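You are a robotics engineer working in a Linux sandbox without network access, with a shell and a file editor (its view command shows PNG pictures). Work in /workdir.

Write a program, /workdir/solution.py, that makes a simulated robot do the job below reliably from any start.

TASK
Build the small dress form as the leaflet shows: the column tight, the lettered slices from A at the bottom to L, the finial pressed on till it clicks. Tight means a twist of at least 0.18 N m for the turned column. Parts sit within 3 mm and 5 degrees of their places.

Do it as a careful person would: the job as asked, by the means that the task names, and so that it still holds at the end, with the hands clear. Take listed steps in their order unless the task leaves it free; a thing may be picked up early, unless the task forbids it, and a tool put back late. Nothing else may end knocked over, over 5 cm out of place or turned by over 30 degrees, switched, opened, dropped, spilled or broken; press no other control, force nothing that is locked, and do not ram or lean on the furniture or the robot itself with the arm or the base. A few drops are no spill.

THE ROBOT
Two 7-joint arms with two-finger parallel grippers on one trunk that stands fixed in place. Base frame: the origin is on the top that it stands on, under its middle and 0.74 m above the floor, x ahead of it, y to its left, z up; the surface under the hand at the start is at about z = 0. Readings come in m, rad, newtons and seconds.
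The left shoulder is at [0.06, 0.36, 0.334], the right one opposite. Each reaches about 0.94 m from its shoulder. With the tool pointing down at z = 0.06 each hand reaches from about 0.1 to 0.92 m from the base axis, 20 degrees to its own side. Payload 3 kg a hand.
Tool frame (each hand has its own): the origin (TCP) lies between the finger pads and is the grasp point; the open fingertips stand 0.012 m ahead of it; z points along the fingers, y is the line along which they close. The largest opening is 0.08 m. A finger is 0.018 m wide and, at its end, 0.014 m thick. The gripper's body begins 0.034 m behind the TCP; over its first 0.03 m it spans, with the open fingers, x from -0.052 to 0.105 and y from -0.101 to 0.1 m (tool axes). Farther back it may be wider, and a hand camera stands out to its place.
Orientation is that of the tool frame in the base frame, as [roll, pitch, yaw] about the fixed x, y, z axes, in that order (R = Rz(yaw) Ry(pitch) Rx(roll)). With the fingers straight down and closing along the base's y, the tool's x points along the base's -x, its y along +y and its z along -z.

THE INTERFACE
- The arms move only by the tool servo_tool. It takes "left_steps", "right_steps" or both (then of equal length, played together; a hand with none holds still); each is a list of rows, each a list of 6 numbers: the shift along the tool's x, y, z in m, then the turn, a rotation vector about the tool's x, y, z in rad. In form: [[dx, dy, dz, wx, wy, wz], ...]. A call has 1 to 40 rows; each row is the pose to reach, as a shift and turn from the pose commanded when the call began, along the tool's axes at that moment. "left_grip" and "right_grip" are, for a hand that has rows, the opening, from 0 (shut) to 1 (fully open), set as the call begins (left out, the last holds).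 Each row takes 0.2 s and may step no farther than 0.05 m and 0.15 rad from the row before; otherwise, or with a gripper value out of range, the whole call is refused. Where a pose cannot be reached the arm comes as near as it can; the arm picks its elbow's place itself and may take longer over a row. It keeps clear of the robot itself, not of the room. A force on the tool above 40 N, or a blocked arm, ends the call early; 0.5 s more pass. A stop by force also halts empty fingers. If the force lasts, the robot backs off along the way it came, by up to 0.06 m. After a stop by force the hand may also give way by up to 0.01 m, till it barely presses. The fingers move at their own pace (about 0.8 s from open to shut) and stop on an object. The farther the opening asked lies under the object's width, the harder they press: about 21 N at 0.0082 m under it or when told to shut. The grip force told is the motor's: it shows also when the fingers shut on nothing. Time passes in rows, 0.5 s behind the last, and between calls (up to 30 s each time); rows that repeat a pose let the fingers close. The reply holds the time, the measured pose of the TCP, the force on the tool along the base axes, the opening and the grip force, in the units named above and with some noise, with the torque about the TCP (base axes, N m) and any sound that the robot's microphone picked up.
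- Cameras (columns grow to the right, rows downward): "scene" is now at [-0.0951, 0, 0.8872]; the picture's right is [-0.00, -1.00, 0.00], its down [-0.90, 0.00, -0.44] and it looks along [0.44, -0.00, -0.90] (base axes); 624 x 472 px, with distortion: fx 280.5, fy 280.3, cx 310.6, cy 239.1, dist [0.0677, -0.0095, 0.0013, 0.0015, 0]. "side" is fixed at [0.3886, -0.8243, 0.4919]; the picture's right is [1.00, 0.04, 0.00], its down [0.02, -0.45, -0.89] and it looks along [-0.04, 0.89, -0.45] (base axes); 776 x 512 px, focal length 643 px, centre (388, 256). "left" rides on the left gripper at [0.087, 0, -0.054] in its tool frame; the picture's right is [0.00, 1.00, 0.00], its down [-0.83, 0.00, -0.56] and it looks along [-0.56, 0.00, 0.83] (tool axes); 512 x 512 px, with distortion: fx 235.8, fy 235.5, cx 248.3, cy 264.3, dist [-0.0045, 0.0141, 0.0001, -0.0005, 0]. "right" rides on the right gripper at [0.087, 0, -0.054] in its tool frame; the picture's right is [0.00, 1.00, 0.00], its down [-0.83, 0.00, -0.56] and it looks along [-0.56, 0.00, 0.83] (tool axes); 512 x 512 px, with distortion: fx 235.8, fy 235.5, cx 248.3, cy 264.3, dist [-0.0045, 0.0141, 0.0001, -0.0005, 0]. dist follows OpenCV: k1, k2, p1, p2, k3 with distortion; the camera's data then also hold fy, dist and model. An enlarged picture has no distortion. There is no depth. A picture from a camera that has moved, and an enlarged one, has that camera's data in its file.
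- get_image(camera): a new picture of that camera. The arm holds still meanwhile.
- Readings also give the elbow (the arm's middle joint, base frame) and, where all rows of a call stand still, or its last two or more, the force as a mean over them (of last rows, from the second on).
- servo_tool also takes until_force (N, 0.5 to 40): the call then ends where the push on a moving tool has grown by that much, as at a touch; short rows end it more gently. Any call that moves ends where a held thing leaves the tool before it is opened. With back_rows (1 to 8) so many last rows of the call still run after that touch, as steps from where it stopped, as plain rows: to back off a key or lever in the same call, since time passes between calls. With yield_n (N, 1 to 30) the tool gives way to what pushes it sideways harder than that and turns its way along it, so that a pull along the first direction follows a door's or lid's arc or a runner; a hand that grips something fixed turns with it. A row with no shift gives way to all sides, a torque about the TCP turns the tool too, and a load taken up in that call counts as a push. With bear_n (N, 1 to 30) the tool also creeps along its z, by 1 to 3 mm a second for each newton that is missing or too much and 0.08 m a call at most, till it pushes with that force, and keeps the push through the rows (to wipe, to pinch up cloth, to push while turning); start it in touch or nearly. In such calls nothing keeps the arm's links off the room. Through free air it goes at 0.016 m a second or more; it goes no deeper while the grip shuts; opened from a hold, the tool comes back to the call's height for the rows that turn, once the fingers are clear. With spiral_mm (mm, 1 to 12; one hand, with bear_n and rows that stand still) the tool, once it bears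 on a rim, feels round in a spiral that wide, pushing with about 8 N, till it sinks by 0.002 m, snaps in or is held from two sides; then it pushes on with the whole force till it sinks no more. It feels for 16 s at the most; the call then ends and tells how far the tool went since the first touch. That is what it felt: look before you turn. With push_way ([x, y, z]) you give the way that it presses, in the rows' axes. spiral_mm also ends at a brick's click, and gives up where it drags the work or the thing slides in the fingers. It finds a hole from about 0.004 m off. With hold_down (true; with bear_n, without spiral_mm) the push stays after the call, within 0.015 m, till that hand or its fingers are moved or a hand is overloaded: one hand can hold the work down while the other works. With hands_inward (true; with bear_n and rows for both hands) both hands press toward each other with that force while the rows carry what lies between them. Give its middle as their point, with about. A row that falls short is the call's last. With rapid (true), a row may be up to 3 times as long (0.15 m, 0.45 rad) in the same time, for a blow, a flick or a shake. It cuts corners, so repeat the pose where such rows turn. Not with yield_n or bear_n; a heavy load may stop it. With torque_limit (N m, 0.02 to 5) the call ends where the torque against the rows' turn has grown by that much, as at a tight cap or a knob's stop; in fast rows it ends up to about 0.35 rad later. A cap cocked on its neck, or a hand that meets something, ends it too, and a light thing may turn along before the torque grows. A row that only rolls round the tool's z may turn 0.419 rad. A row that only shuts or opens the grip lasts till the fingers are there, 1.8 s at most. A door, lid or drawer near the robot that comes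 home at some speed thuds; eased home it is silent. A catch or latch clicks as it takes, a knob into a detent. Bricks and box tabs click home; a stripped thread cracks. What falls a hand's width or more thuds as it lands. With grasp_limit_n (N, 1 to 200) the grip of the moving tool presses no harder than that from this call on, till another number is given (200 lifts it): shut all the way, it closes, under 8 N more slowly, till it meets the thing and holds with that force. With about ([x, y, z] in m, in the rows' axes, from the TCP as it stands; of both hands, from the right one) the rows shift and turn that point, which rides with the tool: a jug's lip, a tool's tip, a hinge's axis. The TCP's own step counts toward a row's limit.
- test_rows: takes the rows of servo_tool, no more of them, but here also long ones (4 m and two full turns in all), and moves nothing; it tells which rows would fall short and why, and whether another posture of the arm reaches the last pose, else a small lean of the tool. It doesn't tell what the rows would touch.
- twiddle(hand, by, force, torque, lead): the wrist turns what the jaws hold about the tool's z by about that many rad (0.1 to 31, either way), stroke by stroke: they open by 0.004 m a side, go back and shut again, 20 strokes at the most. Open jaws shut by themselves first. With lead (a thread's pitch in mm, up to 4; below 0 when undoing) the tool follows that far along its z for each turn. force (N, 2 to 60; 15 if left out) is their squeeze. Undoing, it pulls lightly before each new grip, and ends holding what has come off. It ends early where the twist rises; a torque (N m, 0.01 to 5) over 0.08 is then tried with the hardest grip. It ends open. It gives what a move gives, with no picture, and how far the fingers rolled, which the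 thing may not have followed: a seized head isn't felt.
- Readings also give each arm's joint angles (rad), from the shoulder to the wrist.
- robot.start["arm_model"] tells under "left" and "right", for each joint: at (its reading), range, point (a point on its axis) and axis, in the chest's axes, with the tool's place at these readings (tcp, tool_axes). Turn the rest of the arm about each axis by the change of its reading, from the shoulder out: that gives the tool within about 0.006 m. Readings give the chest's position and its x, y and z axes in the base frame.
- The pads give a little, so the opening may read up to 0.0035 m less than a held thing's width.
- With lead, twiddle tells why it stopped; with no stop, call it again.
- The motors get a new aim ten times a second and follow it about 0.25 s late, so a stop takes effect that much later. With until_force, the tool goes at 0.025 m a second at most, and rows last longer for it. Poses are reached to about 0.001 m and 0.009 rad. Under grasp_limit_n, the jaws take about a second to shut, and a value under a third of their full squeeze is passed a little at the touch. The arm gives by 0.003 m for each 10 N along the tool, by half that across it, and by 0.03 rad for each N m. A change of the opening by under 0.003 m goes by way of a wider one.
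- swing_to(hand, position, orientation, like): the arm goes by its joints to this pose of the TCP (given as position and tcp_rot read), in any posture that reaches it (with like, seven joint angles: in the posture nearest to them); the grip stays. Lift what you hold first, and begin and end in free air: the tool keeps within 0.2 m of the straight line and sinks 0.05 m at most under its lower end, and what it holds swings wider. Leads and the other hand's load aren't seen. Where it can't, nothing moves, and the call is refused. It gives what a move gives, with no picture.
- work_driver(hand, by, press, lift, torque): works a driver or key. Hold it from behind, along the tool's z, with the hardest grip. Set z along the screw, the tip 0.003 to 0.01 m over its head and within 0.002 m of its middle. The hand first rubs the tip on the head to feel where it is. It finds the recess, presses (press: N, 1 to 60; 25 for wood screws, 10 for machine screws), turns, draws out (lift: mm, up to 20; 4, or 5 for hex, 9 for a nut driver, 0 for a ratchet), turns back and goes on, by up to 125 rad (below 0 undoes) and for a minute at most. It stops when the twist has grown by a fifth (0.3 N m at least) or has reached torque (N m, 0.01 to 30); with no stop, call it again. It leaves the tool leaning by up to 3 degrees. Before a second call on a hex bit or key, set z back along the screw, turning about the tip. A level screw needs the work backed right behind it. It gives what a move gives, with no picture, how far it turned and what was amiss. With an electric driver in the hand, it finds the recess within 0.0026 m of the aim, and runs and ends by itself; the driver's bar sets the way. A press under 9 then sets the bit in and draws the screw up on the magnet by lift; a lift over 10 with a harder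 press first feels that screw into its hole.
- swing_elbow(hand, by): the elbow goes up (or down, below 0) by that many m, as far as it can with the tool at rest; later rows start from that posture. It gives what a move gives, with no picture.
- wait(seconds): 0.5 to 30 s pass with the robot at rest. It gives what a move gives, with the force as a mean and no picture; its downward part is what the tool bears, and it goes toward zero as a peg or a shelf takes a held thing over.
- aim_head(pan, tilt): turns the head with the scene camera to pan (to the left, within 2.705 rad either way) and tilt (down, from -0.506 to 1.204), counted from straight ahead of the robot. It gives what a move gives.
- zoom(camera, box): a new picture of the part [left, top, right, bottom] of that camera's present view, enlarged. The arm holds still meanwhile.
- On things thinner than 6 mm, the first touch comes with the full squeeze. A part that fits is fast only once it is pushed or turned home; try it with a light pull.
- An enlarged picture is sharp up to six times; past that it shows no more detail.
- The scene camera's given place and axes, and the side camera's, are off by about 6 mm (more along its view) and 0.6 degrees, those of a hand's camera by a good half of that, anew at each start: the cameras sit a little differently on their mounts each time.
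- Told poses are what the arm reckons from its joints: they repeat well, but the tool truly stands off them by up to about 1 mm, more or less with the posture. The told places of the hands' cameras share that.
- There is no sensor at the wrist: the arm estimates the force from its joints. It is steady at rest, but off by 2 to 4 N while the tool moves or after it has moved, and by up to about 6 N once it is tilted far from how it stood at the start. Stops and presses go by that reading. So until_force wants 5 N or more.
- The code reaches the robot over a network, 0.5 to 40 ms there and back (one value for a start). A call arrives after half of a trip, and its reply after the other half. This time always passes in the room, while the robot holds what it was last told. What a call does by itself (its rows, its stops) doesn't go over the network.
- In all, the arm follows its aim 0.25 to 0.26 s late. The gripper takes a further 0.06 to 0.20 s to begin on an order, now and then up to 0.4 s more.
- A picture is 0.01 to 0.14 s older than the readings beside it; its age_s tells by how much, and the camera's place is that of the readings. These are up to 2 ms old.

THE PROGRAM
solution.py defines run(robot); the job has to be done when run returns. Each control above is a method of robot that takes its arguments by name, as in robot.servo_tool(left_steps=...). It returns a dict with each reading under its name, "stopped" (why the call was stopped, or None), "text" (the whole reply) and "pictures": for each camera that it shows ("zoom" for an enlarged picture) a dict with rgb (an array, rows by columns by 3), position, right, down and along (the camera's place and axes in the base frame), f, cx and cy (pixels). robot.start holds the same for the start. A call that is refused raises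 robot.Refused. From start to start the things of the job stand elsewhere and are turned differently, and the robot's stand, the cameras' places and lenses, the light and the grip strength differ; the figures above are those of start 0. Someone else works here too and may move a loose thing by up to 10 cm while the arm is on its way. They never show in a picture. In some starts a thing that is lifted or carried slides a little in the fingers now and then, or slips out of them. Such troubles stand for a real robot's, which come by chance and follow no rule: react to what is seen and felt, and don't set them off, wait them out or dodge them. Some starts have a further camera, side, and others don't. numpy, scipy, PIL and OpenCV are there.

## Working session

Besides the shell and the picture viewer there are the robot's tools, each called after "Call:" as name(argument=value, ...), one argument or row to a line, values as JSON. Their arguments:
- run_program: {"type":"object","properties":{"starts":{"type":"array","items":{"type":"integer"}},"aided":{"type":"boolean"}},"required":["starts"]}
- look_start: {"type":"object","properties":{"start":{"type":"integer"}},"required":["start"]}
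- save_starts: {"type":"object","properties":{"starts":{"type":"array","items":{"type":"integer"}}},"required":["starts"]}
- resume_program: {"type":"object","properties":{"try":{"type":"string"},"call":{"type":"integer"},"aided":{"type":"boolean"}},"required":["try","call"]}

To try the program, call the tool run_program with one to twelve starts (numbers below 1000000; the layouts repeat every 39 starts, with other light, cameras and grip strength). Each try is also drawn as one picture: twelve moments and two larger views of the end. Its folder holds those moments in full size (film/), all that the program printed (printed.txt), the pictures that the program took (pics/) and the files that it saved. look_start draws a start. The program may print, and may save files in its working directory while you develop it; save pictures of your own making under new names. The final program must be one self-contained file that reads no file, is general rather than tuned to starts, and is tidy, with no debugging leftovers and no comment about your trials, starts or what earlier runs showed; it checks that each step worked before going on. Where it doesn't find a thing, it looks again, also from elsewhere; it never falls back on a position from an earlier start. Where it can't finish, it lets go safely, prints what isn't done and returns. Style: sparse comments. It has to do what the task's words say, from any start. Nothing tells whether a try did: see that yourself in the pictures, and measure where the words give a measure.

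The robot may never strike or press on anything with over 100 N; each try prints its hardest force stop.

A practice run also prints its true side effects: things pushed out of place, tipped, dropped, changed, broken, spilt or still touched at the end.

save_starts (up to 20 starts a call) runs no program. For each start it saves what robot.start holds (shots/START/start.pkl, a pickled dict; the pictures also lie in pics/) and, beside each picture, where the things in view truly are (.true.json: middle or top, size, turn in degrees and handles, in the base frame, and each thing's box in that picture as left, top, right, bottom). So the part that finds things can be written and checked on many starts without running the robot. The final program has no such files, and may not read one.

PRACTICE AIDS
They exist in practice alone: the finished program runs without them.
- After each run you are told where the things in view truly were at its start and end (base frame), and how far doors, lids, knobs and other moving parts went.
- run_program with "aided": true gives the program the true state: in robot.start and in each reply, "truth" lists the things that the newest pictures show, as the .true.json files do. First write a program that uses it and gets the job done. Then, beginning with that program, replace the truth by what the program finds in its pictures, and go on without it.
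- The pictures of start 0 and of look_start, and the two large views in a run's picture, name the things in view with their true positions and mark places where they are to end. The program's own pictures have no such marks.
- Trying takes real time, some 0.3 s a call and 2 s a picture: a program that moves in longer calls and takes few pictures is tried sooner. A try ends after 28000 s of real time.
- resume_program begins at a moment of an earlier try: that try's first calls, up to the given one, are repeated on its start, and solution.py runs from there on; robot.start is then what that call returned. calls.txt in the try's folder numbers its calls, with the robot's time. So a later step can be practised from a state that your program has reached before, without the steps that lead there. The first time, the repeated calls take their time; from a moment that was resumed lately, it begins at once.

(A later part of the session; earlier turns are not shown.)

Call:
run_program(
  starts=[223,224,225,226,227,228,229,230,231,232,233,234],
)

```text
start 223: the program ran to its end; ended at 635 s after 519 calls; force stops 0; side effects: none; picture: runs/040_start223/film.png
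truly, at the start (base frame, m): form foot middle [0.402, -0.132, 0.022], turned -176.0 degrees; column collar middle [0.242, -0.021, 0.005], turned 140.0 degrees; hip plate middle [0.457, 0.267, 0.011], turned -150.0 degrees; form slice middle [0.412, -0.001, 0.01], turned 62.0 degrees; form slice middle [0.297, -0.347, 0.01], turned 90.0 degrees; form slice middle [0.284, 0.139, 0.01], turned 174.0 degrees; form slice middle [0.385, -0.253, 0.01], turned 169.0 degrees; form slice middle [0.503, 0.157, 0.01], turned -92.0 degrees; form slice middle [0.473, -0.349, 0.01], turned 3.0 degrees; form slice middle [0.5, 0.062, 0.01], turned 104.0 degrees; form slice middle [0.188, -0.368, 0.01], turned -94.0 degrees; form slice middle [0.404, 0.135, 0.01], turned -77.0 degrees; form slice middle [0.381, -0.394, 0.01], turned -88.0 degrees; form slice middle [0.161, 0.048, 0.01], turned 88.0 degrees; form slice middle [0.494, -0.272, 0.011], turned 102.0 degrees; form neck middle [0.133, 0.203, 0.019], turned 157.0 degrees
truly, at the end (base frame, m): form foot middle [0.403, -0.132, 0.022], turned -175.0 degrees; column collar middle [0.403, -0.132, 0.027], turned 148.0 degrees; hip plate middle [0.403, -0.133, 0.092], turned 180.0 degrees; form slice middle [0.403, -0.134, 0.106], turned 180.0 degrees; form slice middle [0.403, -0.135, 0.119], turned 180.0 degrees; form slice middle [0.403, -0.134, 0.132], turned 180.0 degrees; form slice middle [0.403, -0.132, 0.145], turned 180.0 degrees; form slice middle [0.403, -0.131, 0.158], turned 180.0 degrees; form slice middle [0.403, -0.13, 0.171], turned 180.0 degrees; form slice middle [0.402, -0.13, 0.184], turned 180.0 degrees; form slice middle [0.403, -0.129, 0.197], turned 180.0 degrees; form slice middle [0.403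, -0.127, 0.21], turned 180.0 degrees; form slice middle [0.403, -0.129, 0.223], turned 180.0 degrees; form slice middle [0.403, -0.131, 0.236], turned 180.0 degrees; form slice middle [0.403, -0.132, 0.25], turned 179.0 degrees; form neck middle [0.403, -0.131, 0.271], turned 109.0 degrees
Trying again: it found no way there; nothing moved.
The dress form is built.
real 802 cpu 51

start 224: the program ran to its end; ended at 592 s after 510 calls; force stops 0; side effects: none; picture: runs/040_start224/film.png
truly, at the start (base frame, m): form foot middle [0.368, -0.069, 0.022], turned -71.0 degrees; column collar middle [0.192, -0.049, 0.005], turned 39.0 degrees; hip plate middle [0.487, -0.042, 0.011], turned -96.0 degrees; form slice middle [0.348, 0.078, 0.01], turned -57.0 degrees; form slice middle [0.261, -0.401, 0.01], turned 42.0 degrees; form slice middle [0.171, 0.228, 0.01], turned -128.0 degrees; form slice middle [0.417, -0.205, 0.01], turned -100.0 degrees; form slice middle [0.577, 0.21, 0.01], turned -1.0 degrees; form slice middle [0.454, -0.345, 0.01], turned -16.0 degrees; form slice middle [0.445, 0.066, 0.01], turned -177.0 degrees; form slice middle [0.287, -0.265, 0.01], turned -81.0 degrees; form slice middle [0.417, 0.231, 0.01], turned -25.0 degrees; form slice middle [0.375, -0.323, 0.01], turned -87.0 degrees; form slice middle [0.206, 0.031, 0.01], turned 17.0 degrees; form slice middle [0.485, -0.167, 0.011], turned -101.0 degrees; form neck middle [0.293, 0.244, 0.019], turned -52.0 degrees
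truly, at the end (base frame, m): form foot middle [0.368, -0.069, 0.022], turned -69.0 degrees; column collar middle [0.368, -0.069, 0.027], turned -4.0 degrees; hip plate middle [0.369, -0.068, 0.092], turned -45.0 degrees; form slice middle [0.369, -0.068, 0.106], turned -45.0 degrees; form slice middle [0.369, -0.067, 0.119], turned -45.0 degrees; form slice middle [0.369, -0.067, 0.132], turned -45.0 degrees; form slice middle [0.368, -0.068, 0.145], turned -45.0 degrees; form slice middle [0.367, -0.069, 0.158], turned -45.0 degrees; form slice middle [0.367, -0.07, 0.171], turned -45.0 degrees; form slice middle [0.366, -0.07, 0.184], turned -45.0 degrees; form slice middle [0.365, -0.071, 0.197], turned -45.0 degrees; form slice middle [0.364, -0.072, 0.21], turned -46.0 degrees; form slice middle [0.366, -0.071, 0.223], turned -46.0 degrees; form slice middle [0.368, -0.069, 0.236], turned -45.0 degrees; form slice middle [0.369, -0.068, 0.25], turned -45.0 degrees; form neck middle [0.369, -0.069, 0.271], turned -75.0 degrees
The dress form is built.
real 774 cpu 50

start 225: the program ran to its end; ended at 635 s after 529 calls; force stops 0; side effects: none; picture: runs/040_start225/film.png
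truly, at the start (base frame, m): form foot middle [0.362, -0.086, 0.022], turned -89.0 degrees; column collar middle [0.146, -0.073, 0.005], turned 26.0 degrees; hip plate middle [0.476, -0.059, 0.011], turned -91.0 degrees; form slice middle [0.389, 0.066, 0.01], turned 100.0 degrees; form slice middle [0.052, -0.214, 0.01], turned 56.0 degrees; form slice middle [0.129, 0.179, 0.01], turned -6.0 degrees; form slice middle [0.378, -0.203, 0.01], turned -93.0 degrees; form slice middle [0.493, 0.268, 0.01], turned -70.0 degrees; form slice middle [0.486, -0.245, 0.01], turned 97.0 degrees; form slice middle [0.477, 0.032, 0.01], turned -91.0 degrees; form slice middle [0.211, -0.205, 0.01], turned -55.0 degrees; form slice middle [0.37, 0.186, 0.01], turned -33.0 degrees; form slice middle [0.315, -0.305, 0.01], turned -119.0 degrees; form slice middle [0.187, 0.036, 0.01], turned 129.0 degrees; form slice middle [0.47, -0.148, 0.011], turned 0.0 degrees; form neck middle [0.284, 0.325, 0.019], turned 128.0 degrees
truly, at the end (base frame, m): form foot middle [0.362, -0.087, 0.022], turned -85.0 degrees; column collar middle [0.362, -0.087, 0.027], turned -21.0 degrees; hip plate middle [0.363, -0.088, 0.092], turned -158.0 degrees; form slice middle [0.364, -0.089, 0.106], turned -158.0 degrees; form slice middle [0.364, -0.089, 0.119], turned -158.0 degrees; form slice middle [0.364, -0.088, 0.132], turned -158.0 degrees; form slice middle [0.363, -0.087, 0.145], turned -158.0 degrees; form slice middle [0.362, -0.086, 0.158], turned -157.0 degrees; form slice middle [0.362, -0.086, 0.171], turned -157.0 degrees; form slice middle [0.362, -0.086, 0.184], turned -157.0 degrees; form slice middle [0.361, -0.085, 0.197], turned -157.0 degrees; form slice middle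 [0.361, -0.083, 0.21], turned -158.0 degrees; form slice middle [0.362, -0.086, 0.223], turned -158.0 degrees; form slice middle [0.363, -0.088, 0.236], turned -158.0 degrees; form slice middle [0.363, -0.089, 0.25], turned -158.0 degrees; form neck middle [0.363, -0.088, 0.271], turned -178.0 degrees
The dress form is built.
real 820 cpu 55

start 226: the program ran to its end; ended at 700 s after 563 calls; force stops 0; side effects: none; picture: runs/040_start226/film.png
truly, at the start (base frame, m): form foot middle [0.38, -0.172, 0.022], turned -96.0 degrees; column collar middle [0.174, -0.391, 0.005], turned -44.0 degrees; hip plate middle [0.496, -0.222, 0.011], turned -98.0 degrees; form slice middle [0.366, -0.031, 0.01], turned 67.0 degrees; form slice middle [0.297, -0.481, 0.01], turned 29.0 degrees; form slice middle [0.245, 0.029, 0.01], turned -89.0 degrees; form slice middle [0.401, -0.309, 0.01], turned -110.0 degrees; form slice middle [0.489, 0.122, 0.01], turned 52.0 degrees; form slice middle [0.6, -0.501, 0.01], turned 8.0 degrees; form slice middle [0.463, -0.067, 0.01], turned 3.0 degrees; form slice middle [0.213, -0.296, 0.01], turned 149.0 degrees; form slice middle [0.35, 0.102, 0.01], turned -14.0 degrees; form slice middle [0.411, -0.518, 0.01], turned -159.0 degrees; form slice middle [0.182, -0.14, 0.01], turned -25.0 degrees; form slice middle [0.498, -0.358, 0.011], turned -95.0 degrees; form neck middle [0.375, 0.254, 0.019], turned -164.0 degrees
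truly, at the end (base frame, m): form foot middle [0.38, -0.171, 0.022], turned -95.0 degrees; column collar middle [0.38, -0.171, 0.027], turned -101.0 degrees; hip plate middle [0.38, -0.173, 0.092], turned 180.0 degrees; form slice middle [0.381, -0.173, 0.106], turned 180.0 degrees; form slice middle [0.381, -0.173, 0.119], turned 180.0 degrees; form slice middle [0.381, -0.173, 0.132], turned 180.0 degrees; form slice middle [0.381, -0.171, 0.145], turned -180.0 degrees; form slice middle [0.381, -0.17, 0.158], turned -179.0 degrees; form slice middle [0.381, -0.17, 0.171], turned -179.0 degrees; form slice middle [0.381, -0.169, 0.184], turned -179.0 degrees; form slice middle [0.381, -0.169, 0.197], turned -179.0 degrees; form slice middle [0.381, -0.166, 0.21], turned -179.0 degrees; form slice middle [0.381, -0.169, 0.223], turned -179.0 degrees; form slice middle [0.381, -0.172, 0.236], turned -179.0 degrees; form slice middle [0.381, -0.173, 0.25], turned -179.0 degrees; form neck middle [0.381, -0.172, 0.271], turned -54.0 degrees
The dress form is built.
real 871 cpu 63

start 227: the program ran to its end; ended at 598 s after 506 calls; force stops 0; side effects: none; picture: runs/040_start227/film.png
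truly, at the start (base frame, m): form foot middle [0.38, -0.029, 0.022], turned -81.0 degrees; column collar middle [0.095, -0.155, 0.005], turned -7.0 degrees; hip plate middle [0.494, -0.01, 0.011], turned -94.0 degrees; form slice middle [0.465, 0.095, 0.01], turned -170.0 degrees; form slice middle [0.261, -0.26, 0.01], turned 10.0 degrees; form slice middle [0.08, 0.141, 0.01], turned -179.0 degrees; form slice middle [0.399, -0.183, 0.01], turned 69.0 degrees; form slice middle [0.37, 0.299, 0.01], turned 163.0 degrees; form slice middle [0.534, -0.312, 0.01], turned 122.0 degrees; form slice middle [0.477, 0.197, 0.01], turned -68.0 degrees; form slice middle [0.299, -0.156, 0.01], turned -6.0 degrees; form slice middle [0.338, 0.192, 0.01], turned 132.0 degrees; form slice middle [0.386, -0.288, 0.01], turned 89.0 degrees; form slice middle [0.212, 0.099, 0.01], turned 140.0 degrees; form slice middle [0.493, -0.171, 0.011], turned 39.0 degrees; form neck middle [0.284, 0.384, 0.019], turned 83.0 degrees
truly, at the end (base frame, m): form foot middle [0.38, -0.029, 0.022], turned -79.0 degrees; column collar middle [0.379, -0.029, 0.027], turned -39.0 degrees; hip plate middle [0.381, -0.03, 0.092], turned -157.0 degrees; form slice middle [0.381, -0.03, 0.106], turned -158.0 degrees; form slice middle [0.382, -0.031, 0.119], turned -157.0 degrees; form slice middle [0.381, -0.03, 0.132], turned -158.0 degrees; form slice middle [0.381, -0.03, 0.145], turned -158.0 degrees; form slice middle [0.38, -0.029, 0.158], turned -158.0 degrees; form slice middle [0.38, -0.028, 0.171], turned -159.0 degrees; form slice middle [0.38, -0.027, 0.184], turned -159.0 degrees; form slice middle [0.38, -0.026, 0.197], turned -159.0 degrees; form slice middle [0.379, -0.024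, 0.21], turned -158.0 degrees; form slice middle [0.379, -0.026, 0.223], turned -158.0 degrees; form slice middle [0.38, -0.029, 0.236], turned -158.0 degrees; form slice middle [0.38, -0.03, 0.25], turned -158.0 degrees; form neck middle [0.38, -0.028, 0.271], turned 76.0 degrees
The dress form is built.
real 789 cpu 50

start 228: the program ran to its end; ended at 650 s after 538 calls; force stops 0; side effects: none; picture: runs/040_start228/film.png
truly, at the start (base frame, m): form foot middle [0.415, -0.109, 0.022], turned -79.0 degrees; column collar middle [0.402, 0.243, 0.005], turned -77.0 degrees; hip plate middle [0.258, -0.101, 0.011], turned 53.0 degrees; form slice middle [0.348, 0.037, 0.01], turned -99.0 degrees; form slice middle [0.216, -0.429, 0.01], turned 167.0 degrees; form slice middle [0.164, 0.109, 0.01], turned 125.0 degrees; form slice middle [0.332, -0.258, 0.01], turned -152.0 degrees; form slice middle [0.494, 0.099, 0.01], turned -106.0 degrees; form slice middle [0.486, -0.36, 0.01], turned -110.0 degrees; form slice middle [0.474, 0.007, 0.01], turned 172.0 degrees; form slice middle [0.178, -0.303, 0.01], turned 165.0 degrees; form slice middle [0.382, 0.162, 0.01], turned 72.0 degrees; form slice middle [0.317, -0.362, 0.01], turned -79.0 degrees; form slice middle [0.186, 0.0, 0.01], turned 3.0 degrees; form slice middle [0.442, -0.269, 0.011], turned -56.0 degrees; form neck middle [0.295, 0.152, 0.019], turned 50.0 degrees
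truly, at the end (base frame, m): form foot middle [0.416, -0.109, 0.022], turned -81.0 degrees; column collar middle [0.415, -0.109, 0.027], turned -106.0 degrees; hip plate middle [0.415, -0.107, 0.092], turned 22.0 degrees; form slice middle [0.416, -0.107, 0.106], turned 23.0 degrees; form slice middle [0.415, -0.107, 0.119], turned 23.0 degrees; form slice middle [0.416, -0.107, 0.132], turned 22.0 degrees; form slice middle [0.416, -0.108, 0.145], turned 22.0 degrees; form slice middle [0.417, -0.109, 0.158], turned 22.0 degrees; form slice middle [0.418, -0.11, 0.171], turned 23.0 degrees; form slice middle [0.418, -0.11, 0.184], turned 23.0 degrees; form slice middle [0.419, -0.111, 0.197], turned 23.0 degrees; form slice middle [0.42, -0.114, 0.21], turned 23.0 degrees; form slice middle [0.418, -0.112, 0.223], turned 23.0 degrees; form slice middle [0.417, -0.109, 0.236], turned 23.0 degrees; form slice middle [0.416, -0.108, 0.25], turned 23.0 degrees; form neck middle [0.417, -0.109, 0.271], turned 25.0 degrees
The dress form is built.
real 816 cpu 52

start 229: the program ran to its end; ended at 739 s after 608 calls; force stops 0; side effects: none; picture: runs/040_start229/film.png
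truly, at the start (base frame, m): form foot middle [0.336, 0.031, 0.022], turned -95.0 degrees; column collar middle [0.279, 0.176, 0.005], turned 104.0 degrees; hip plate middle [0.469, 0.111, 0.011], turned -86.0 degrees; form slice middle [0.353, 0.153, 0.01], turned -90.0 degrees; form slice middle [0.173, -0.251, 0.01], turned -28.0 degrees; form slice middle [0.28, 0.321, 0.01], turned 64.0 degrees; form slice middle [0.372, -0.109, 0.01], turned -17.0 degrees; form slice middle [0.472, 0.34, 0.01], turned -133.0 degrees; form slice middle [0.521, -0.273, 0.01], turned -64.0 degrees; form slice middle [0.473, 0.202, 0.01], turned 170.0 degrees; form slice middle [0.249, -0.13, 0.01], turned -167.0 degrees; form slice middle [0.37, 0.296, 0.01], turned -96.0 degrees; form slice middle [0.288, -0.223, 0.01], turned -97.0 degrees; form slice middle [0.174, 0.243, 0.01], turned 51.0 degrees; form slice middle [0.468, -0.007, 0.011], turned 58.0 degrees; form neck middle [0.144, 0.06, 0.019], turned 103.0 degrees
truly, at the end (base frame, m): form foot middle [0.336, 0.031, 0.022], turned -94.0 degrees; column collar middle [0.336, 0.031, 0.027], turned 69.0 degrees; hip plate middle [0.337, 0.029, 0.092], turned -157.0 degrees; form slice middle [0.337, 0.029, 0.106], turned -158.0 degrees; form slice middle [0.338, 0.029, 0.119], turned -158.0 degrees; form slice middle [0.337, 0.029, 0.132], turned -158.0 degrees; form slice middle [0.337, 0.03, 0.145], turned -158.0 degrees; form slice middle [0.336, 0.031, 0.158], turned -158.0 degrees; form slice middle [0.336, 0.031, 0.171], turned -158.0 degrees; form slice middle [0.336, 0.031, 0.184], turned -158.0 degrees; form slice middle [0.335, 0.032, 0.197], turned -158.0 degrees; form slice middle [0.335, 0.034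, 0.21], turned -158.0 degrees; form slice middle [0.335, 0.031, 0.223], turned -158.0 degrees; form slice middle [0.336, 0.028, 0.236], turned -158.0 degrees; form slice middle [0.336, 0.028, 0.25], turned -158.0 degrees; form neck middle [0.336, 0.029, 0.271], turned 128.0 degrees
Trying again: I has moved or fallen.
Trying again: K has moved or fallen.
Trying again: K has moved or fallen.
The dress form is built.
real 906 cpu 66

start 230: the program ran to its end; ended at 627 s after 530 calls; force stops 0; side effects: none; picture: runs/040_start230/film.png
truly, at the start (base frame, m): form foot middle [0.381, -0.059, 0.022], turned -94.0 degrees; column collar middle [0.165, -0.015, 0.005], turned 22.0 degrees; hip plate middle [0.499, -0.086, 0.011], turned -86.0 degrees; form slice middle [0.342, 0.076, 0.01], turned -65.0 degrees; form slice middle [0.096, -0.179, 0.01], turned 39.0 degrees; form slice middle [0.254, 0.289, 0.01], turned -48.0 degrees; form slice middle [0.384, -0.194, 0.01], turned -81.0 degrees; form slice middle [0.554, 0.241, 0.01], turned 30.0 degrees; form slice middle [0.403, -0.363, 0.01], turned 122.0 degrees; form slice middle [0.461, 0.101, 0.01], turned 169.0 degrees; form slice middle [0.253, -0.194, 0.01], turned -102.0 degrees; form slice middle [0.442, 0.236, 0.01], turned -169.0 degrees; form slice middle [0.303, -0.288, 0.01], turned -5.0 degrees; form slice middle [0.221, 0.09, 0.01], turned -101.0 degrees; form slice middle [0.506, -0.213, 0.011], turned 74.0 degrees; form neck middle [0.233, -0.018, 0.019], turned 71.0 degrees
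truly, at the end (base frame, m): form foot middle [0.38, -0.059, 0.022], turned -93.0 degrees; column collar middle [0.38, -0.059, 0.027], turned -72.0 degrees; hip plate middle [0.381, -0.06, 0.092], turned -157.0 degrees; form slice middle [0.381, -0.06, 0.106], turned -157.0 degrees; form slice middle [0.381, -0.061, 0.119], turned -158.0 degrees; form slice middle [0.381, -0.06, 0.132], turned -158.0 degrees; form slice middle [0.381, -0.059, 0.145], turned -157.0 degrees; form slice middle [0.38, -0.058, 0.158], turned -157.0 degrees; form slice middle [0.38, -0.058, 0.171], turned -157.0 degrees; form slice middle [0.379, -0.058, 0.184], turned -157.0 degrees; form slice middle [0.379, -0.057, 0.197], turned -157.0 degrees; form slice middle [0.378, -0.054, 0.21], turned -157.0 degrees; form slice middle [0.38, -0.057, 0.223], turned -157.0 degrees; form slice middle [0.381, -0.06, 0.236], turned -157.0 degrees; form slice middle [0.38, -0.06, 0.25], turned -157.0 degrees; form neck middle [0.38, -0.059, 0.271], turned 53.0 degrees
The dress form is built.
real 820 cpu 53

start 231: the program ran to its end; ended at 636 s after 519 calls; force stops 0; side effects: none; picture: runs/040_start231/film.png
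truly, at the start (base frame, m): form foot middle [0.378, 0.039, 0.022], turned 146.0 degrees; column collar middle [0.259, 0.27, 0.005], turned 22.0 degrees; hip plate middle [0.146, -0.004, 0.011], turned 169.0 degrees; form slice middle [0.347, 0.194, 0.01], turned -1.0 degrees; form slice middle [0.199, -0.216, 0.01], turned 53.0 degrees; form slice middle [0.178, 0.284, 0.01], turned 65.0 degrees; form slice middle [0.391, -0.13, 0.01], turned -87.0 degrees; form slice middle [0.466, 0.284, 0.01], turned 162.0 degrees; form slice middle [0.56, -0.213, 0.01], turned -92.0 degrees; form slice middle [0.477, 0.189, 0.01], turned -109.0 degrees; form slice middle [0.253, -0.099, 0.01], turned -66.0 degrees; form slice middle [0.345, 0.303, 0.01], turned -117.0 degrees; form slice middle [0.324, -0.249, 0.01], turned -10.0 degrees; form slice middle [0.178, 0.109, 0.01], turned 14.0 degrees; form slice middle [0.469, -0.131, 0.011], turned 54.0 degrees; form neck middle [0.339, 0.461, 0.019], turned 83.0 degrees
truly, at the end (base frame, m): form foot middle [0.378, 0.039, 0.022], turned 146.0 degrees; column collar middle [0.378, 0.039, 0.027], turned 1.0 degrees; hip plate middle [0.377, 0.038, 0.092], turned 157.0 degrees; form slice middle [0.377, 0.038, 0.106], turned 157.0 degrees; form slice middle [0.377, 0.037, 0.119], turned 157.0 degrees; form slice middle [0.377, 0.038, 0.132], turned 157.0 degrees; form slice middle [0.378, 0.039, 0.145], turned 157.0 degrees; form slice middle [0.378, 0.04, 0.158], turned 157.0 degrees; form slice middle [0.379, 0.04, 0.171], turned 157.0 degrees; form slice middle [0.379, 0.04, 0.184], turned 157.0 degrees; form slice middle [0.38, 0.041, 0.197], turned 156.0 degrees; form slice middle [0.381, 0.043, 0.21], turned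 156.0 degrees; form slice middle [0.38, 0.041, 0.223], turned 156.0 degrees; form slice middle [0.379, 0.038, 0.236], turned 156.0 degrees; form slice middle [0.379, 0.038, 0.25], turned 156.0 degrees; form neck middle [0.38, 0.039, 0.271], turned 107.0 degrees
Trying again: it found no way there; nothing moved.
The dress form is built.
real 813 cpu 58

start 232: the program ran to its end; ended at 757 s after 648 calls; force stops 1, the hardest at 40 N; side effects: none; picture: runs/040_start232/film.png
truly, at the start (base frame, m): form foot middle [0.342, 0.43, 0.022], turned -98.0 degrees; column collar middle [0.189, 0.665, 0.005], turned 92.0 degrees; hip plate middle [0.491, 0.452, 0.011], turned -63.0 degrees; form slice middle [0.316, 0.549, 0.01], turned -167.0 degrees; form slice middle [0.26, 0.128, 0.01], turned 59.0 degrees; form slice middle [0.281, 0.724, 0.01], turned 72.0 degrees; form slice middle [0.382, 0.258, 0.01], turned -98.0 degrees; form slice middle [0.495, 0.628, 0.01], turned 94.0 degrees; form slice middle [0.541, 0.162, 0.01], turned -180.0 degrees; form slice middle [0.421, 0.572, 0.01], turned -62.0 degrees; form slice middle [0.18, 0.28, 0.01], turned -169.0 degrees; form slice middle [0.382, 0.744, 0.01], turned -84.0 degrees; form slice middle [0.286, 0.28, 0.01], turned 32.0 degrees; form slice middle [0.169, 0.507, 0.01], turned -15.0 degrees; form slice middle [0.453, 0.284, 0.011], turned 82.0 degrees; form neck middle [0.372, 0.648, 0.019], turned 113.0 degrees
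truly, at the end (base frame, m): form foot middle [0.347, 0.431, 0.022], turned -99.0 degrees; column collar middle [0.348, 0.431, 0.027], turned 46.0 degrees; hip plate middle [0.348, 0.43, 0.092], turned -157.0 degrees; form slice middle [0.348, 0.43, 0.106], turned -157.0 degrees; form slice middle [0.348, 0.429, 0.119], turned -157.0 degrees; form slice middle [0.348, 0.429, 0.132], turned -157.0 degrees; form slice middle [0.348, 0.43, 0.145], turned -158.0 degrees; form slice middle [0.347, 0.432, 0.158], turned -158.0 degrees; form slice middle [0.347, 0.432, 0.171], turned -158.0 degrees; form slice middle [0.347, 0.433, 0.184], turned -158.0 degrees; form slice middle [0.346, 0.434, 0.197], turned -158.0 degrees; form slice middle [0.346, 0.436, 0.21], turned -158.0 degrees; form slice middle [0.347, 0.434, 0.223], turned -158.0 degrees; form slice middle [0.348, 0.431, 0.236], turned -158.0 degrees; form slice middle [0.349, 0.43, 0.25], turned -158.0 degrees; form neck middle [0.348, 0.431, 0.271], turned -21.0 degrees
Trying again: the left hand fell short.
Trying again: the left hand fell short.
The dress form is built.
real 900 cpu 69

start 233: the program ran to its end; ended at 670 s after 556 calls; force stops 0; side effects: none; picture: runs/040_start233/film.png
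truly, at the start (base frame, m): form foot middle [0.369, 0.029, 0.022], turned 74.0 degrees; column collar middle [0.143, -0.044, 0.005], turned -22.0 degrees; hip plate middle [0.493, 0.025, 0.011], turned -103.0 degrees; form slice middle [0.367, 0.189, 0.01], turned -93.0 degrees; form slice middle [0.135, -0.21, 0.01], turned 22.0 degrees; form slice middle [0.208, 0.277, 0.01], turned 83.0 degrees; form slice middle [0.375, -0.115, 0.01], turned -146.0 degrees; form slice middle [0.552, 0.381, 0.01], turned -157.0 degrees; form slice middle [0.41, -0.252, 0.01], turned 159.0 degrees; form slice middle [0.48, 0.189, 0.01], turned -138.0 degrees; form slice middle [0.237, -0.112, 0.01], turned -91.0 degrees; form slice middle [0.352, 0.328, 0.01], turned 178.0 degrees; form slice middle [0.31, -0.211, 0.01], turned 160.0 degrees; form slice middle [0.229, 0.115, 0.01], turned -58.0 degrees; form slice middle [0.468, -0.119, 0.011], turned -103.0 degrees; form neck middle [0.334, 0.432, 0.019], turned 110.0 degrees
truly, at the end (base frame, m): form foot middle [0.368, 0.029, 0.022], turned 73.0 degrees; column collar middle [0.368, 0.029, 0.027], turned -61.0 degrees; hip plate middle [0.368, 0.027, 0.092], turned -157.0 degrees; form slice middle [0.368, 0.027, 0.106], turned -157.0 degrees; form slice middle [0.369, 0.026, 0.119], turned -157.0 degrees; form slice middle [0.369, 0.027, 0.132], turned -157.0 degrees; form slice middle [0.369, 0.028, 0.145], turned -158.0 degrees; form slice middle [0.368, 0.029, 0.158], turned -158.0 degrees; form slice middle [0.368, 0.03, 0.171], turned -157.0 degrees; form slice middle [0.368, 0.03, 0.184], turned -157.0 degrees; form slice middle [0.368, 0.031, 0.197], turned -157.0 degrees; form slice middle [0.367, 0.033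, 0.21], turned -157.0 degrees; form slice middle [0.368, 0.031, 0.223], turned -157.0 degrees; form slice middle [0.368, 0.028, 0.236], turned -157.0 degrees; form slice middle [0.369, 0.028, 0.25], turned -157.0 degrees; form neck middle [0.368, 0.029, 0.271], turned 72.0 degrees
Trying again: the left hand was stopped on its way.
The dress form is built.
real 840 cpu 60

start 234: the program ran to its end; ended at 591 s after 498 calls; force stops 0; side effects: none; picture: runs/040_start234/film.png
truly, at the start (base frame, m): form foot middle [0.386, 0.033, 0.022], turned -92.0 degrees; column collar middle [0.149, 0.033, 0.005], turned -37.0 degrees; hip plate middle [0.499, 0.021, 0.011], turned -99.0 degrees; form slice middle [0.327, 0.205, 0.01], turned -94.0 degrees; form slice middle [0.145, -0.217, 0.01], turned -155.0 degrees; form slice middle [0.233, 0.172, 0.01], turned 80.0 degrees; form slice middle [0.35, -0.163, 0.01], turned -96.0 degrees; form slice middle [0.524, 0.29, 0.01], turned -88.0 degrees; form slice middle [0.57, -0.25, 0.01], turned 63.0 degrees; form slice middle [0.472, 0.177, 0.01], turned 6.0 degrees; form slice middle [0.256, -0.157, 0.01], turned 110.0 degrees; form slice middle [0.381, 0.314, 0.01], turned 79.0 degrees; form slice middle [0.281, -0.302, 0.01], turned 76.0 degrees; form slice middle [0.255, 0.078, 0.01], turned 165.0 degrees; form slice middle [0.486, -0.09, 0.011], turned -110.0 degrees; form neck middle [0.473, 0.362, 0.019], turned 3.0 degrees
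truly, at the end (base frame, m): form foot middle [0.386, 0.033, 0.022], turned -90.0 degrees; column collar middle [0.386, 0.032, 0.027], turned 40.0 degrees; hip plate middle [0.386, 0.031, 0.092], turned -180.0 degrees; form slice middle [0.386, 0.03, 0.106], turned -180.0 degrees; form slice middle [0.387, 0.029, 0.119], turned -180.0 degrees; form slice middle [0.387, 0.03, 0.132], turned -180.0 degrees; form slice middle [0.387, 0.031, 0.145], turned -180.0 degrees; form slice middle [0.387, 0.032, 0.158], turned -179.0 degrees; form slice middle [0.387, 0.032, 0.171], turned -179.0 degrees; form slice middle [0.387, 0.033, 0.184], turned -179.0 degrees; form slice middle [0.387, 0.034, 0.197], turned -179.0 degrees; form slice middle [0.387, 0.036, 0.21], turned -180.0 degrees; form slice middle [0.387, 0.033, 0.223], turned -180.0 degrees; form slice middle [0.387, 0.03, 0.236], turned -180.0 degrees; form slice middle [0.387, 0.029, 0.25], turned -180.0 degrees; form neck middle [0.387, 0.031, 0.271], turned -41.0 degrees
The dress form is built.
real 774 cpu 49
```

```bash
cd /workdir && for f in runs/040*/log.txt; do echo -n "$(echo $f | cut -c15-17) "; for h in l r; do grep -o " $h servo.* G [0-9.]*" $f | awk -v h=$h '$NF>10{s+=$NF;n++} END{printf "%s%.1f ", h, n?s/n:0}'; done; grep "  stroke" $f | awk '{s+=$(NF-4)} END{printf "%.1f/%d\n", s, NR}'; done; grep -nE -B3 -A3 "above 40|force on the tool|blocked|[4-9][0-9](\.[0-9])? N" runs/040_start232/log.txt | cut -c1-330 | head -30; grep -E "PLAN.*use [01]|TROUBLE" runs/040_start232/log.txt | cut -c1-160; grep -B3 "TROUBLE" runs/040_start232/log.txt runs/040_start233/log.txt -h | cut -c1-330
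```

```text
223 l36.0 r35.5 26.0/7
224 l41.2 r42.0 25.5/7
225 l42.9 r42.5 25.4/7
226 l38.9 r38.4 25.4/7
227 l40.8 r40.7 25.5/7
228 l26.9 r26.0 26.4/7
229 l39.2 r39.7 25.4/7
230 l34.6 r34.9 25.5/7
231 l21.5 r21.9 25.8/7
232 l32.8 r32.9 25.6/14
233 l34.5 r34.5 26.8/8
234 l40.5 r41.0 25.4/7
65-[  161]   73.0 l servo [480.0, 722.6, 61.2] yaw 1.57 gap 43.2 G 33.0 F [-0.6, 2.5, 0.7] M [-0.96, 0.815, 0.093, 1.611, 0.445, 1.435, 0.469]
66-[  162]    measure 3 K 0.76 [481.2, 718.8, 45.3] yaw 90.0 up [-0.012, -0.0, 1.0] moved [-0.5, -0.7, 0.3, -7.5, -0.4, -2.8] 
67-[  163]   73.8 l servo [478.7, 722.4, 56.4] yaw 1.58 gap 43.2 G 32.6 F [0.0, 1.7, 0.9] M [-0.956, 0.824, 0.089, 1.607, 0.44, 1.431, 0.475]
68:[  166]   76.8 l servo [478.7, 722.9, 16.7] yaw 1.58 gap 43.2 G 33.0 F [-0.6, 2.4, 0.9] M [-0.949, 0.908, 0.084, 1.569, 0.442, 1.391, 0.452] stopped in row 11 (left hand): the force on the tool changed by as much as was asked; the commanded pose now lies on the row's line, as far along as the tool got
69-[  166]   77.7 l servo [478.6, 722.9, 16.5] yaw 1.58 gap 59.1 G 0.1 F [-0.7, 2.2, -0.3] M [-0.949, 0.909, 0.084, 1.569, 0.442, 1.391, 0.452]
70-[  167]   78.6 l servo [478.4, 722.4, 48.6] yaw 1.58 gap 59.1 G 0.1 F [0.8, 1.4, -0.8] M [-0.951, 0.838, 0.082, 1.604, 0.445, 1.422, 0.466]
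71-[  167] STEP collar t 78.6
--
82-[  188]   96.0 l swing [301.5, 598.7, 59.2] yaw 0.78 gap 54.0 G 32.5 F [1.0, -1.0, 0.0] M [-0.738, 0.129, -0.035, 2.889, 0.019, 0.126, -0.01]
83-[  189]    measure 6 A 0.57 [300.1, 599.0, 46.1] yaw -135.3 up [0.012, 0.005, 1.0] moved [0.2, 0.3, 0.7, -6.9, -12.1, 1.3] 
84-[  190]   96.8 l servo [301.1, 598.4, 52.7] yaw 0.79 gap 54.0 G 32.9 F [1.1, 0.5, -0.1] M [-0.742, 0.155, -0.03, 2.892, 0.03, 0.084, -0.01]
85:[  192]   99.7 l servo [301.0, 597.5, 13.7] yaw 0.79 gap 54.0 G 33.1 F [0.8, -0.6, 1.3] M [-0.764, 0.328, -0.002, 2.85, 0.042, -0.049, -0.017] stopped in row 11 (left hand): the force on the tool changed by as much as was asked; the commanded pose now lies on the row's line, as far along as the tool got
86-[  193]   100.6 l servo [301.2, 598.5, 13.5] yaw 0.79 gap 69.9 G 0.2 F [0.5, -0.3, 1.3] M [-0.766, 0.33, -0.002, 2.848, 0.042, -0.047, -0.019]
87-[  194]   101.6 l servo [300.8, 598.3, 48.7] yaw 0.79 gap 69.9 G 0.0 F [0.0, -0.3, 0.3] M [-0.77, 0.175, 0.002, 2.889, 0.056, 0.07, -0.035]
88-[  194] STEP collar t 101.6
--
100-[  211]    measure 10 collar 0.76 [383.4, 429.1, 64.6] yaw 22.4 up [0.002, -0.007, 1.0] moved [0.2, 0.8, -0.4, 10.6, -2.0, 0.0] 
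101-[  214]   118.3 l servo [341.9, 429.7, 60.8] yaw 1.58 gap 28.6 G 32.8 F [1.0, -0.6, 0.0] M [1.3, 0.314, -1.211, 2.918, 1.215, 0.326, 0.483]
102-[  216]   119.0 l servo [342.9, 428.7, 60.7] yaw 1.57 gap 28.6 G 33.2 F [1.0, -0.8, 0.0] M [1.302, 0.316, -1.208, 2.915, 1.215, 0.326, 0.487]
103:[  219]   122.0 l servo [342.5, 428.4, 35.5] yaw 1.57 gap 28.6 G 33.1 F [0.3, -0.8, 0.8] M [1.1, 0.435, -0.963, 2.848, 1.463, 0.365, 0.3] stopped in row 12 (left hand): the force on the tool changed by as much as was asked; the commanded pose now lies on the row's line, as far along as the tool got
104-[  219]    LEFT collar 0.2 of 22.1 rise 1.1 [-0.1, -0.2, 0.2, 1.2, 4.0, -1.4]
105-[  220]   122.9 l servo [343.2, 428.5, 35.4] yaw 1.57 gap 44.6 G 0.0 F [0.7, -0.6, 0.4] M [1.1, 0.436, -0.962, 2.847, 1.461, 0.367, 0.302]
106-[  220]   123.8 l servo [343.0, 428.4, 59.8] yaw 1.57 gap 44.6 G 0.0 F [0.2, 0.0, 0.1] M [1.271, 0.302, -1.178, 2.915, 1.203, 0.309, 0.496]
--
126-[  243]   144.0 r servo [342.9, 429.9, 97.6] yaw 1.18 gap 25.7 G 33.7 F [-1.5, 0.2, 0.5] M [1.232, 1.075, -0.005, 1.124, -0.03, 0.538, 0.075]
127-[  244]   144.8 r servo [342.4, 429.8, 96.4] yaw 1.18 gap 25.7 G 32.6 F [-1.1, 1.7, -0.2] M [1.232, 1.077, -0.005, 1.122, -0.03, 0.539, 0.077]
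128-[  245]   145.4 r servo [342.3, 430.0, 97.4] yaw 1.18 gap 25.7 G 33.4 F [-1.3, 1.2, -0.1] M [1.232, 1.075, -0.005, 1.122, -0.03, 0.539, 0.077]
129:[  247]   147.6 r servo [342.1, 430.1, 87.6] yaw 1.18 gap 25.7 G 32.9 F [-2.0, 1.2, 1.9] M [1.232, 1.096, -0.005, 1.112, -0.031, 0.529, 0.079] stopped in row 8 (right hand): the force on the tool changed by as much as was asked; the commanded pose now lies on the row's line, as far along as the tool got
130-[  247]    LEFT column 5.2 of 12.1 rise 0.8 [-0.6, -0.3, 5.2, 0.6, 3.0, -0.5]
131-[  247]   148.5 r servo [342.1, 429.1, 87.8] yaw 1.18 gap 41.6 G 0.0 F [-0.5, 0.4, 0.4] M [1.232, 1.091, -0.005, 1.121, -0.031, 0.525, 0.079]
[  144] PLAN K left 3.3 grip 1.7 lean 0.85 use 1 [480.0, 719.0, 0.0] yaw 90.0 up [0.0, 0.0, 1.0]
[  174] PLAN A left 0.4 grip 0 lean 0.0 use 1 [300.0, 599.0, 0.0] yaw -135.0 up [0.0, 0.0, 1.0]
[  396] PLAN hip left 5.4 grip 3 lean 0.0 use 1 [225.0, 646.2, 0.0] yaw -90.0 up [0.0, 0.0, 1.0]
[  531] PLAN E left 5.2 grip 3 lean 0.0 use 1 [285.0, 615.5, 0.0] yaw 90.0 up [0.0, 0.0, 1.0]
[  642] TROUBLE NoWay the left hand fell short
[  648] TROUBLE NoWay the left hand fell short
[  652] PLAN H right 6.4 grip 0.5 lean 0.0 use 0 [206.7, 212.0, 0.0] yaw -169.6 up [0.0, 0.0, 1.0]
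[  725] PLAN J right 2.1 grip 0 lean 0.0 use 1 [375.0, 255.5, 0.0] yaw 45.0 up [0.0, 0.0, 1.0]
[  640]   502.5 l servo [181.4, 272.7, 56.0] yaw -1.38 gap 79.9 G 0.1 F [1.0, -1.7, -0.9] M [0.951, 0.129, -0.017, 2.951, -0.431, 0.906, -0.033]
[  641]    measure 77 H 0.78 [179.7, 277.0, 0.4] yaw -169.6 up [-0.0, 0.002, 1.0] moved [0.2, -0.5, 0.6, 1.2, -4.2, -0.9] 
[  642]   503.3 l servo [181.3, 273.0, 56.1] yaw -1.39 gap 79.9 G 0.1 F [0.9, -1.7, -1.0] M [0.949, 0.127, -0.016, 2.953, -0.433, 0.904, -0.033] left hand out of reach, approached as far as the arm can: row 1 (row 1: the arm would meet the robot's body; short by 0.018 m and 0.0 rad)
[  642] TROUBLE NoWay the left hand fell short
--
[  647]   509.6 l servo [181.5, 272.6, 55.2] yaw -1.38 gap 79.9 G 0.1 F [0.5, -2.4, -0.2] M [0.92, 0.136, 0.012, 2.946, -0.436, 0.908, -0.028]
[  648]    measure 78 H 0.79 [179.9, 276.7, 0.0] yaw -169.6 up [0.002, 0.001, 1.0] moved [-0.1, 0.3, -0.3, 0.7, -2.6, 0.6] 
[  648]   510.4 l servo [181.3, 273.0, 55.1] yaw -1.38 gap 79.9 G 0.1 F [0.4, -2.2, -0.2] M [0.92, 0.136, 0.01, 2.948, -0.436, 0.906, -0.028] left hand out of reach, approached as far as the arm can: row 1 (row 1: the arm would meet the robot's body; short by 0.018 m and 0.0 rad)
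[  648] TROUBLE NoWay the left hand fell short
--
[  775]   602.1 l swing [389.9, 215.8, 404.6] yaw -1.80 gap 31.6 G 0.1 F [1.9, 1.2, -0.2] M [0.428, -0.897, -0.031, 2.777, 0.035, 0.843, -1.384]
[  777]   605.7 l swing [313.0, -340.7, 125.4] yaw 2.18 gap 31.6 G 0.0 F [1.2, 1.3, 1.7] M [1.667, 0.883, -0.417, 1.859, 0.342, -0.398, -2.944]
[  778]   606.9 l servo [329.3, -384.3, 79.3] yaw 2.18 gap 31.6 G 0.0 F [1.5, -1.6, 0.2] M [1.634, 1.096, -0.438, 1.587, 0.339, -0.312, -2.88] stopped in row 3 (left hand): the arm was blocked (arm near the robot's body); the commanded pose is now the measured one
[  778] TROUBLE Trouble the left hand was stopped on its way
```

```bash
cd /workdir && grep -n "stopped in" runs/040_start232/log.txt | grep -v "as was asked\|amount asked" | cut -c1-400; grep -A14 "PLAN H right 6.4" runs/040_start232/log.txt | cut -c1-200; grep -B12 -A6 "TROUBLE" runs/040_start233/log.txt | grep -v "servo.*nothing" | cut -c1-170
```

```text
411:[  553]   422.3 l servo [284.4, 615.9, 25.2] yaw -0.01 gap 52.1 G 0.1 F [0.7, -0.2, 1.5] M [-0.848, 0.278, 0.002, 2.854, 0.017, 0.01, -0.871] stopped in row 1 (left hand): the force on the tool passed its limit at 40 N (the readings are from after the stop); the commanded pose is now the measured one
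[  652] PLAN H right 6.4 grip 0.5 lean 0.0 use 0 [206.7, 212.0, 0.0] yaw -169.6 up [0.0, 0.0, 1.0]
[  653]   515.5 r servo [251.9, -628.7, 404.2] yaw -0.95 gap 79.7 G 0.1 F [-0.5, 0.8, -0.2] M [-0.918, -0.735, -0.024, 2.55, -0.019, 1.326, 0.016]
[  655]   517.8 l swing [460.4, 360.7, 404.7] yaw -0.00 gap 79.9 G 0.1 F [0.6, -0.8, -0.2] M [0.002, -0.496, -0.003, 2.379, 0.002, 1.26, -0.003]
[  657]   520.5 r swing [411.5, -280.9, 404.2] yaw 0.99 gap 79.7 G 0.0 F [-0.2, -0.6, 0.5] M [0.223, -0.63, 0.0, 2.48, -0.005, 1.293, -0.77]
[  659]   523.1 r swing [169.8, 231.5, 53.8] yaw 2.93 gap 79.7 G 0.0 F [0.3, 1.3, -0.3] M [1.361, 0.599, 0.024, 2.005, -0.037, 0.538, -1.518]
[  660]    measure 79 H 0.74 [179.9, 277.1, 0.2] yaw -169.1 up [0.0, -0.001, 1.0] moved [-0.1, -0.4, 0.2, -0.9, -0.2, 9.2] 
[  660]   524.0 r servo [171.2, 232.1, 37.8] yaw 2.94 gap 79.7 G 0.0 F [0.3, -0.7, 0.8] M [1.346, 0.637, 0.037, 1.991, -0.033, 0.515, -1.532]
[  661]   524.7 r servo [170.9, 231.9, 37.8] yaw 2.94 gap 79.7 G 0.0 F [-0.7, -0.3, 0.4] M [1.347, 0.637, 0.037, 1.991, -0.033, 0.513, -1.532]
[  662]   527.1 r servo [171.0, 233.1, 24.9] yaw 2.94 gap 79.9 G 0.1 F [-0.4, 1.3, -0.2] M [1.353, 0.668, 0.031, 1.981, -0.047, 0.492, -1.52] stopped in row 9 (right hand): the force on the tool chang
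[  662]    missing H
[  663]   527.9 r servo [171.0, 232.8, 24.7] yaw 2.94 gap 79.7 G 0.0 F [-0.6, -0.3, 4.5] M [1.353, 0.667, 0.031, 1.984, -0.047, 0.485, -1.52]
[  666]   531.4 r servo [197.9, 168.0, 24.6] yaw 2.94 gap 79.9 G 0.9 F [-1.7, 2.4, 5.5] M [1.269, 0.562, 0.04, 2.204, -0.065, 0.367, -1.578]
[  667]   532.3 r servo [197.7, 167.1, 53.2] yaw 2.94 gap 79.7 G 0.0 F [-0.2, 1.0, -0.6] M [1.258, 0.489, 0.051, 2.222, -0.065, 0.431, -1.576]
[  667] STEP H t 532.3
[  670]   534.9 r swing [387.9, -212.5, 403.7] yaw 1.24 gap 79.7 G 0.1 F [0.0, 0.5, 0.8] M [0.431, -0.635, 0.003, 2.485, -0.021, 1.288, -0.801]
[  762]    LEFT ring 0.1 of 18.0 rise 0.4 [0.5, 0.5, 0.1, 2.5, 0.2, 5.1]
[  763]   589.2 r servo [368.0, 29.1, 288.3] yaw -2.35 gap 41.3 G 0.0 F [-1.2, 1.6, -0.2] M [0.82, 0.124, 0.066, 1.981, 0.037, 1.428, -3.06]
[  764]   590.1 r servo [368.0, 29.1, 308.2] yaw -2.35 gap 41.3 G 0.1 F [-0.6, 1.0, 0.0] M [0.817, 0.105, 0.07, 1.953, 0.037, 1.473, -3.058]
[  765]    measure 102 ring 0.76 [367.7, 29.1, 272.3] yaw 90.0 up [0.005, 0.004, 1.0] moved [0.2, 1.2, 0.3, 4.6, 3.9, -0.0] 
[  765] STEP finial t 590.1
[  768] PLAN finial left 10.2 grip 4.4 lean 0.93 use 1 [345.0, -161.1, 0.0] yaw 135.0 up [0.0, 0.0, 1.0]
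[  770]   593.8 l servo [420.3, 534.4, 404.2] yaw 0.45 gap 31.6 G 0.0 F [0.0, -0.3, 2.5] M [-0.435, -0.501, -0.016, 2.384, -0.003, 1.255, 0.003]
[  770]   594.6 r servo [367.7, 28.4, 328.0] yaw -2.35 gap 41.3 G 0.0 F [-1.0, 1.2, -0.4] M [0.815, 0.089, 0.072, 1.922, 0.037, 1.52, -3.058]
[  773]   599.4 r swing [459.7, -359.9, 403.8] yaw 0.00 gap 41.3 G 0.1 F [-0.5, 1.0, -0.8] M [0.005, -0.497, -0.005, 2.382, -0.002, 1.26, 0.0]
[  775]   602.1 l swing [389.9, 215.8, 404.6] yaw -1.80 gap 31.6 G 0.1 F [1.9, 1.2, -0.2] M [0.428, -0.897, -0.031, 2.777, 0.035, 0.843, -1.384]
[  777]   605.7 l swing [313.0, -340.7, 125.4] yaw 2.18 gap 31.6 G 0.0 F [1.2, 1.3, 1.7] M [1.667, 0.883, -0.417, 1.859, 0.342, -0.398, -2.944]
[  778]   606.9 l servo [329.3, -384.3, 79.3] yaw 2.18 gap 31.6 G 0.0 F [1.5, -1.6, 0.2] M [1.634, 1.096, -0.438, 1.587, 0.339, -0.312, -2.88] stopped in row 3 (left hand
[  778] TROUBLE Trouble the left hand was stopped on its way
[  779]   608.5 l servo [281.9, -253.7, 220.7] yaw 2.19 gap 31.6 G 0.1 F [-2.9, 2.2, 0.4] M [1.902, 0.497, -0.602, 2.285, 0.333, -0.414, -2.985]
[  779] STEP finial t 608.5
[  781] PLAN finial left 12.2 grip 4.4 lean 0.93 use 1 [345.0, -161.1, 0.0] yaw 135.0 up [0.0, 0.0, 1.0]
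[  783]   611.6 l servo [281.8, -253.9, 220.8] yaw 2.19 gap 31.6 G 0.0 F [-1.6, 2.2, 1.3] M [1.908, 0.499, -0.607, 2.283, 0.339, -0.41, -2.985]
[  784]   613.1 r swing [447.1, -172.8, 403.9] yaw 0.45 gap 41.3 G 0.0 F [-1.2, 0.3, 1.3] M [0.435, -0.401, 0.016, 2.302, 0.003, 1.244, -0.005]
[  785]   614.9 l swing [324.0, -369.2, 95.6] yaw 2.17 gap 31.6 G 0.0 F [1.6, 3.1, 3.2] M [1.658, 1.025, -0.447, 1.691, 0.318, -0.351, -2.871]
```

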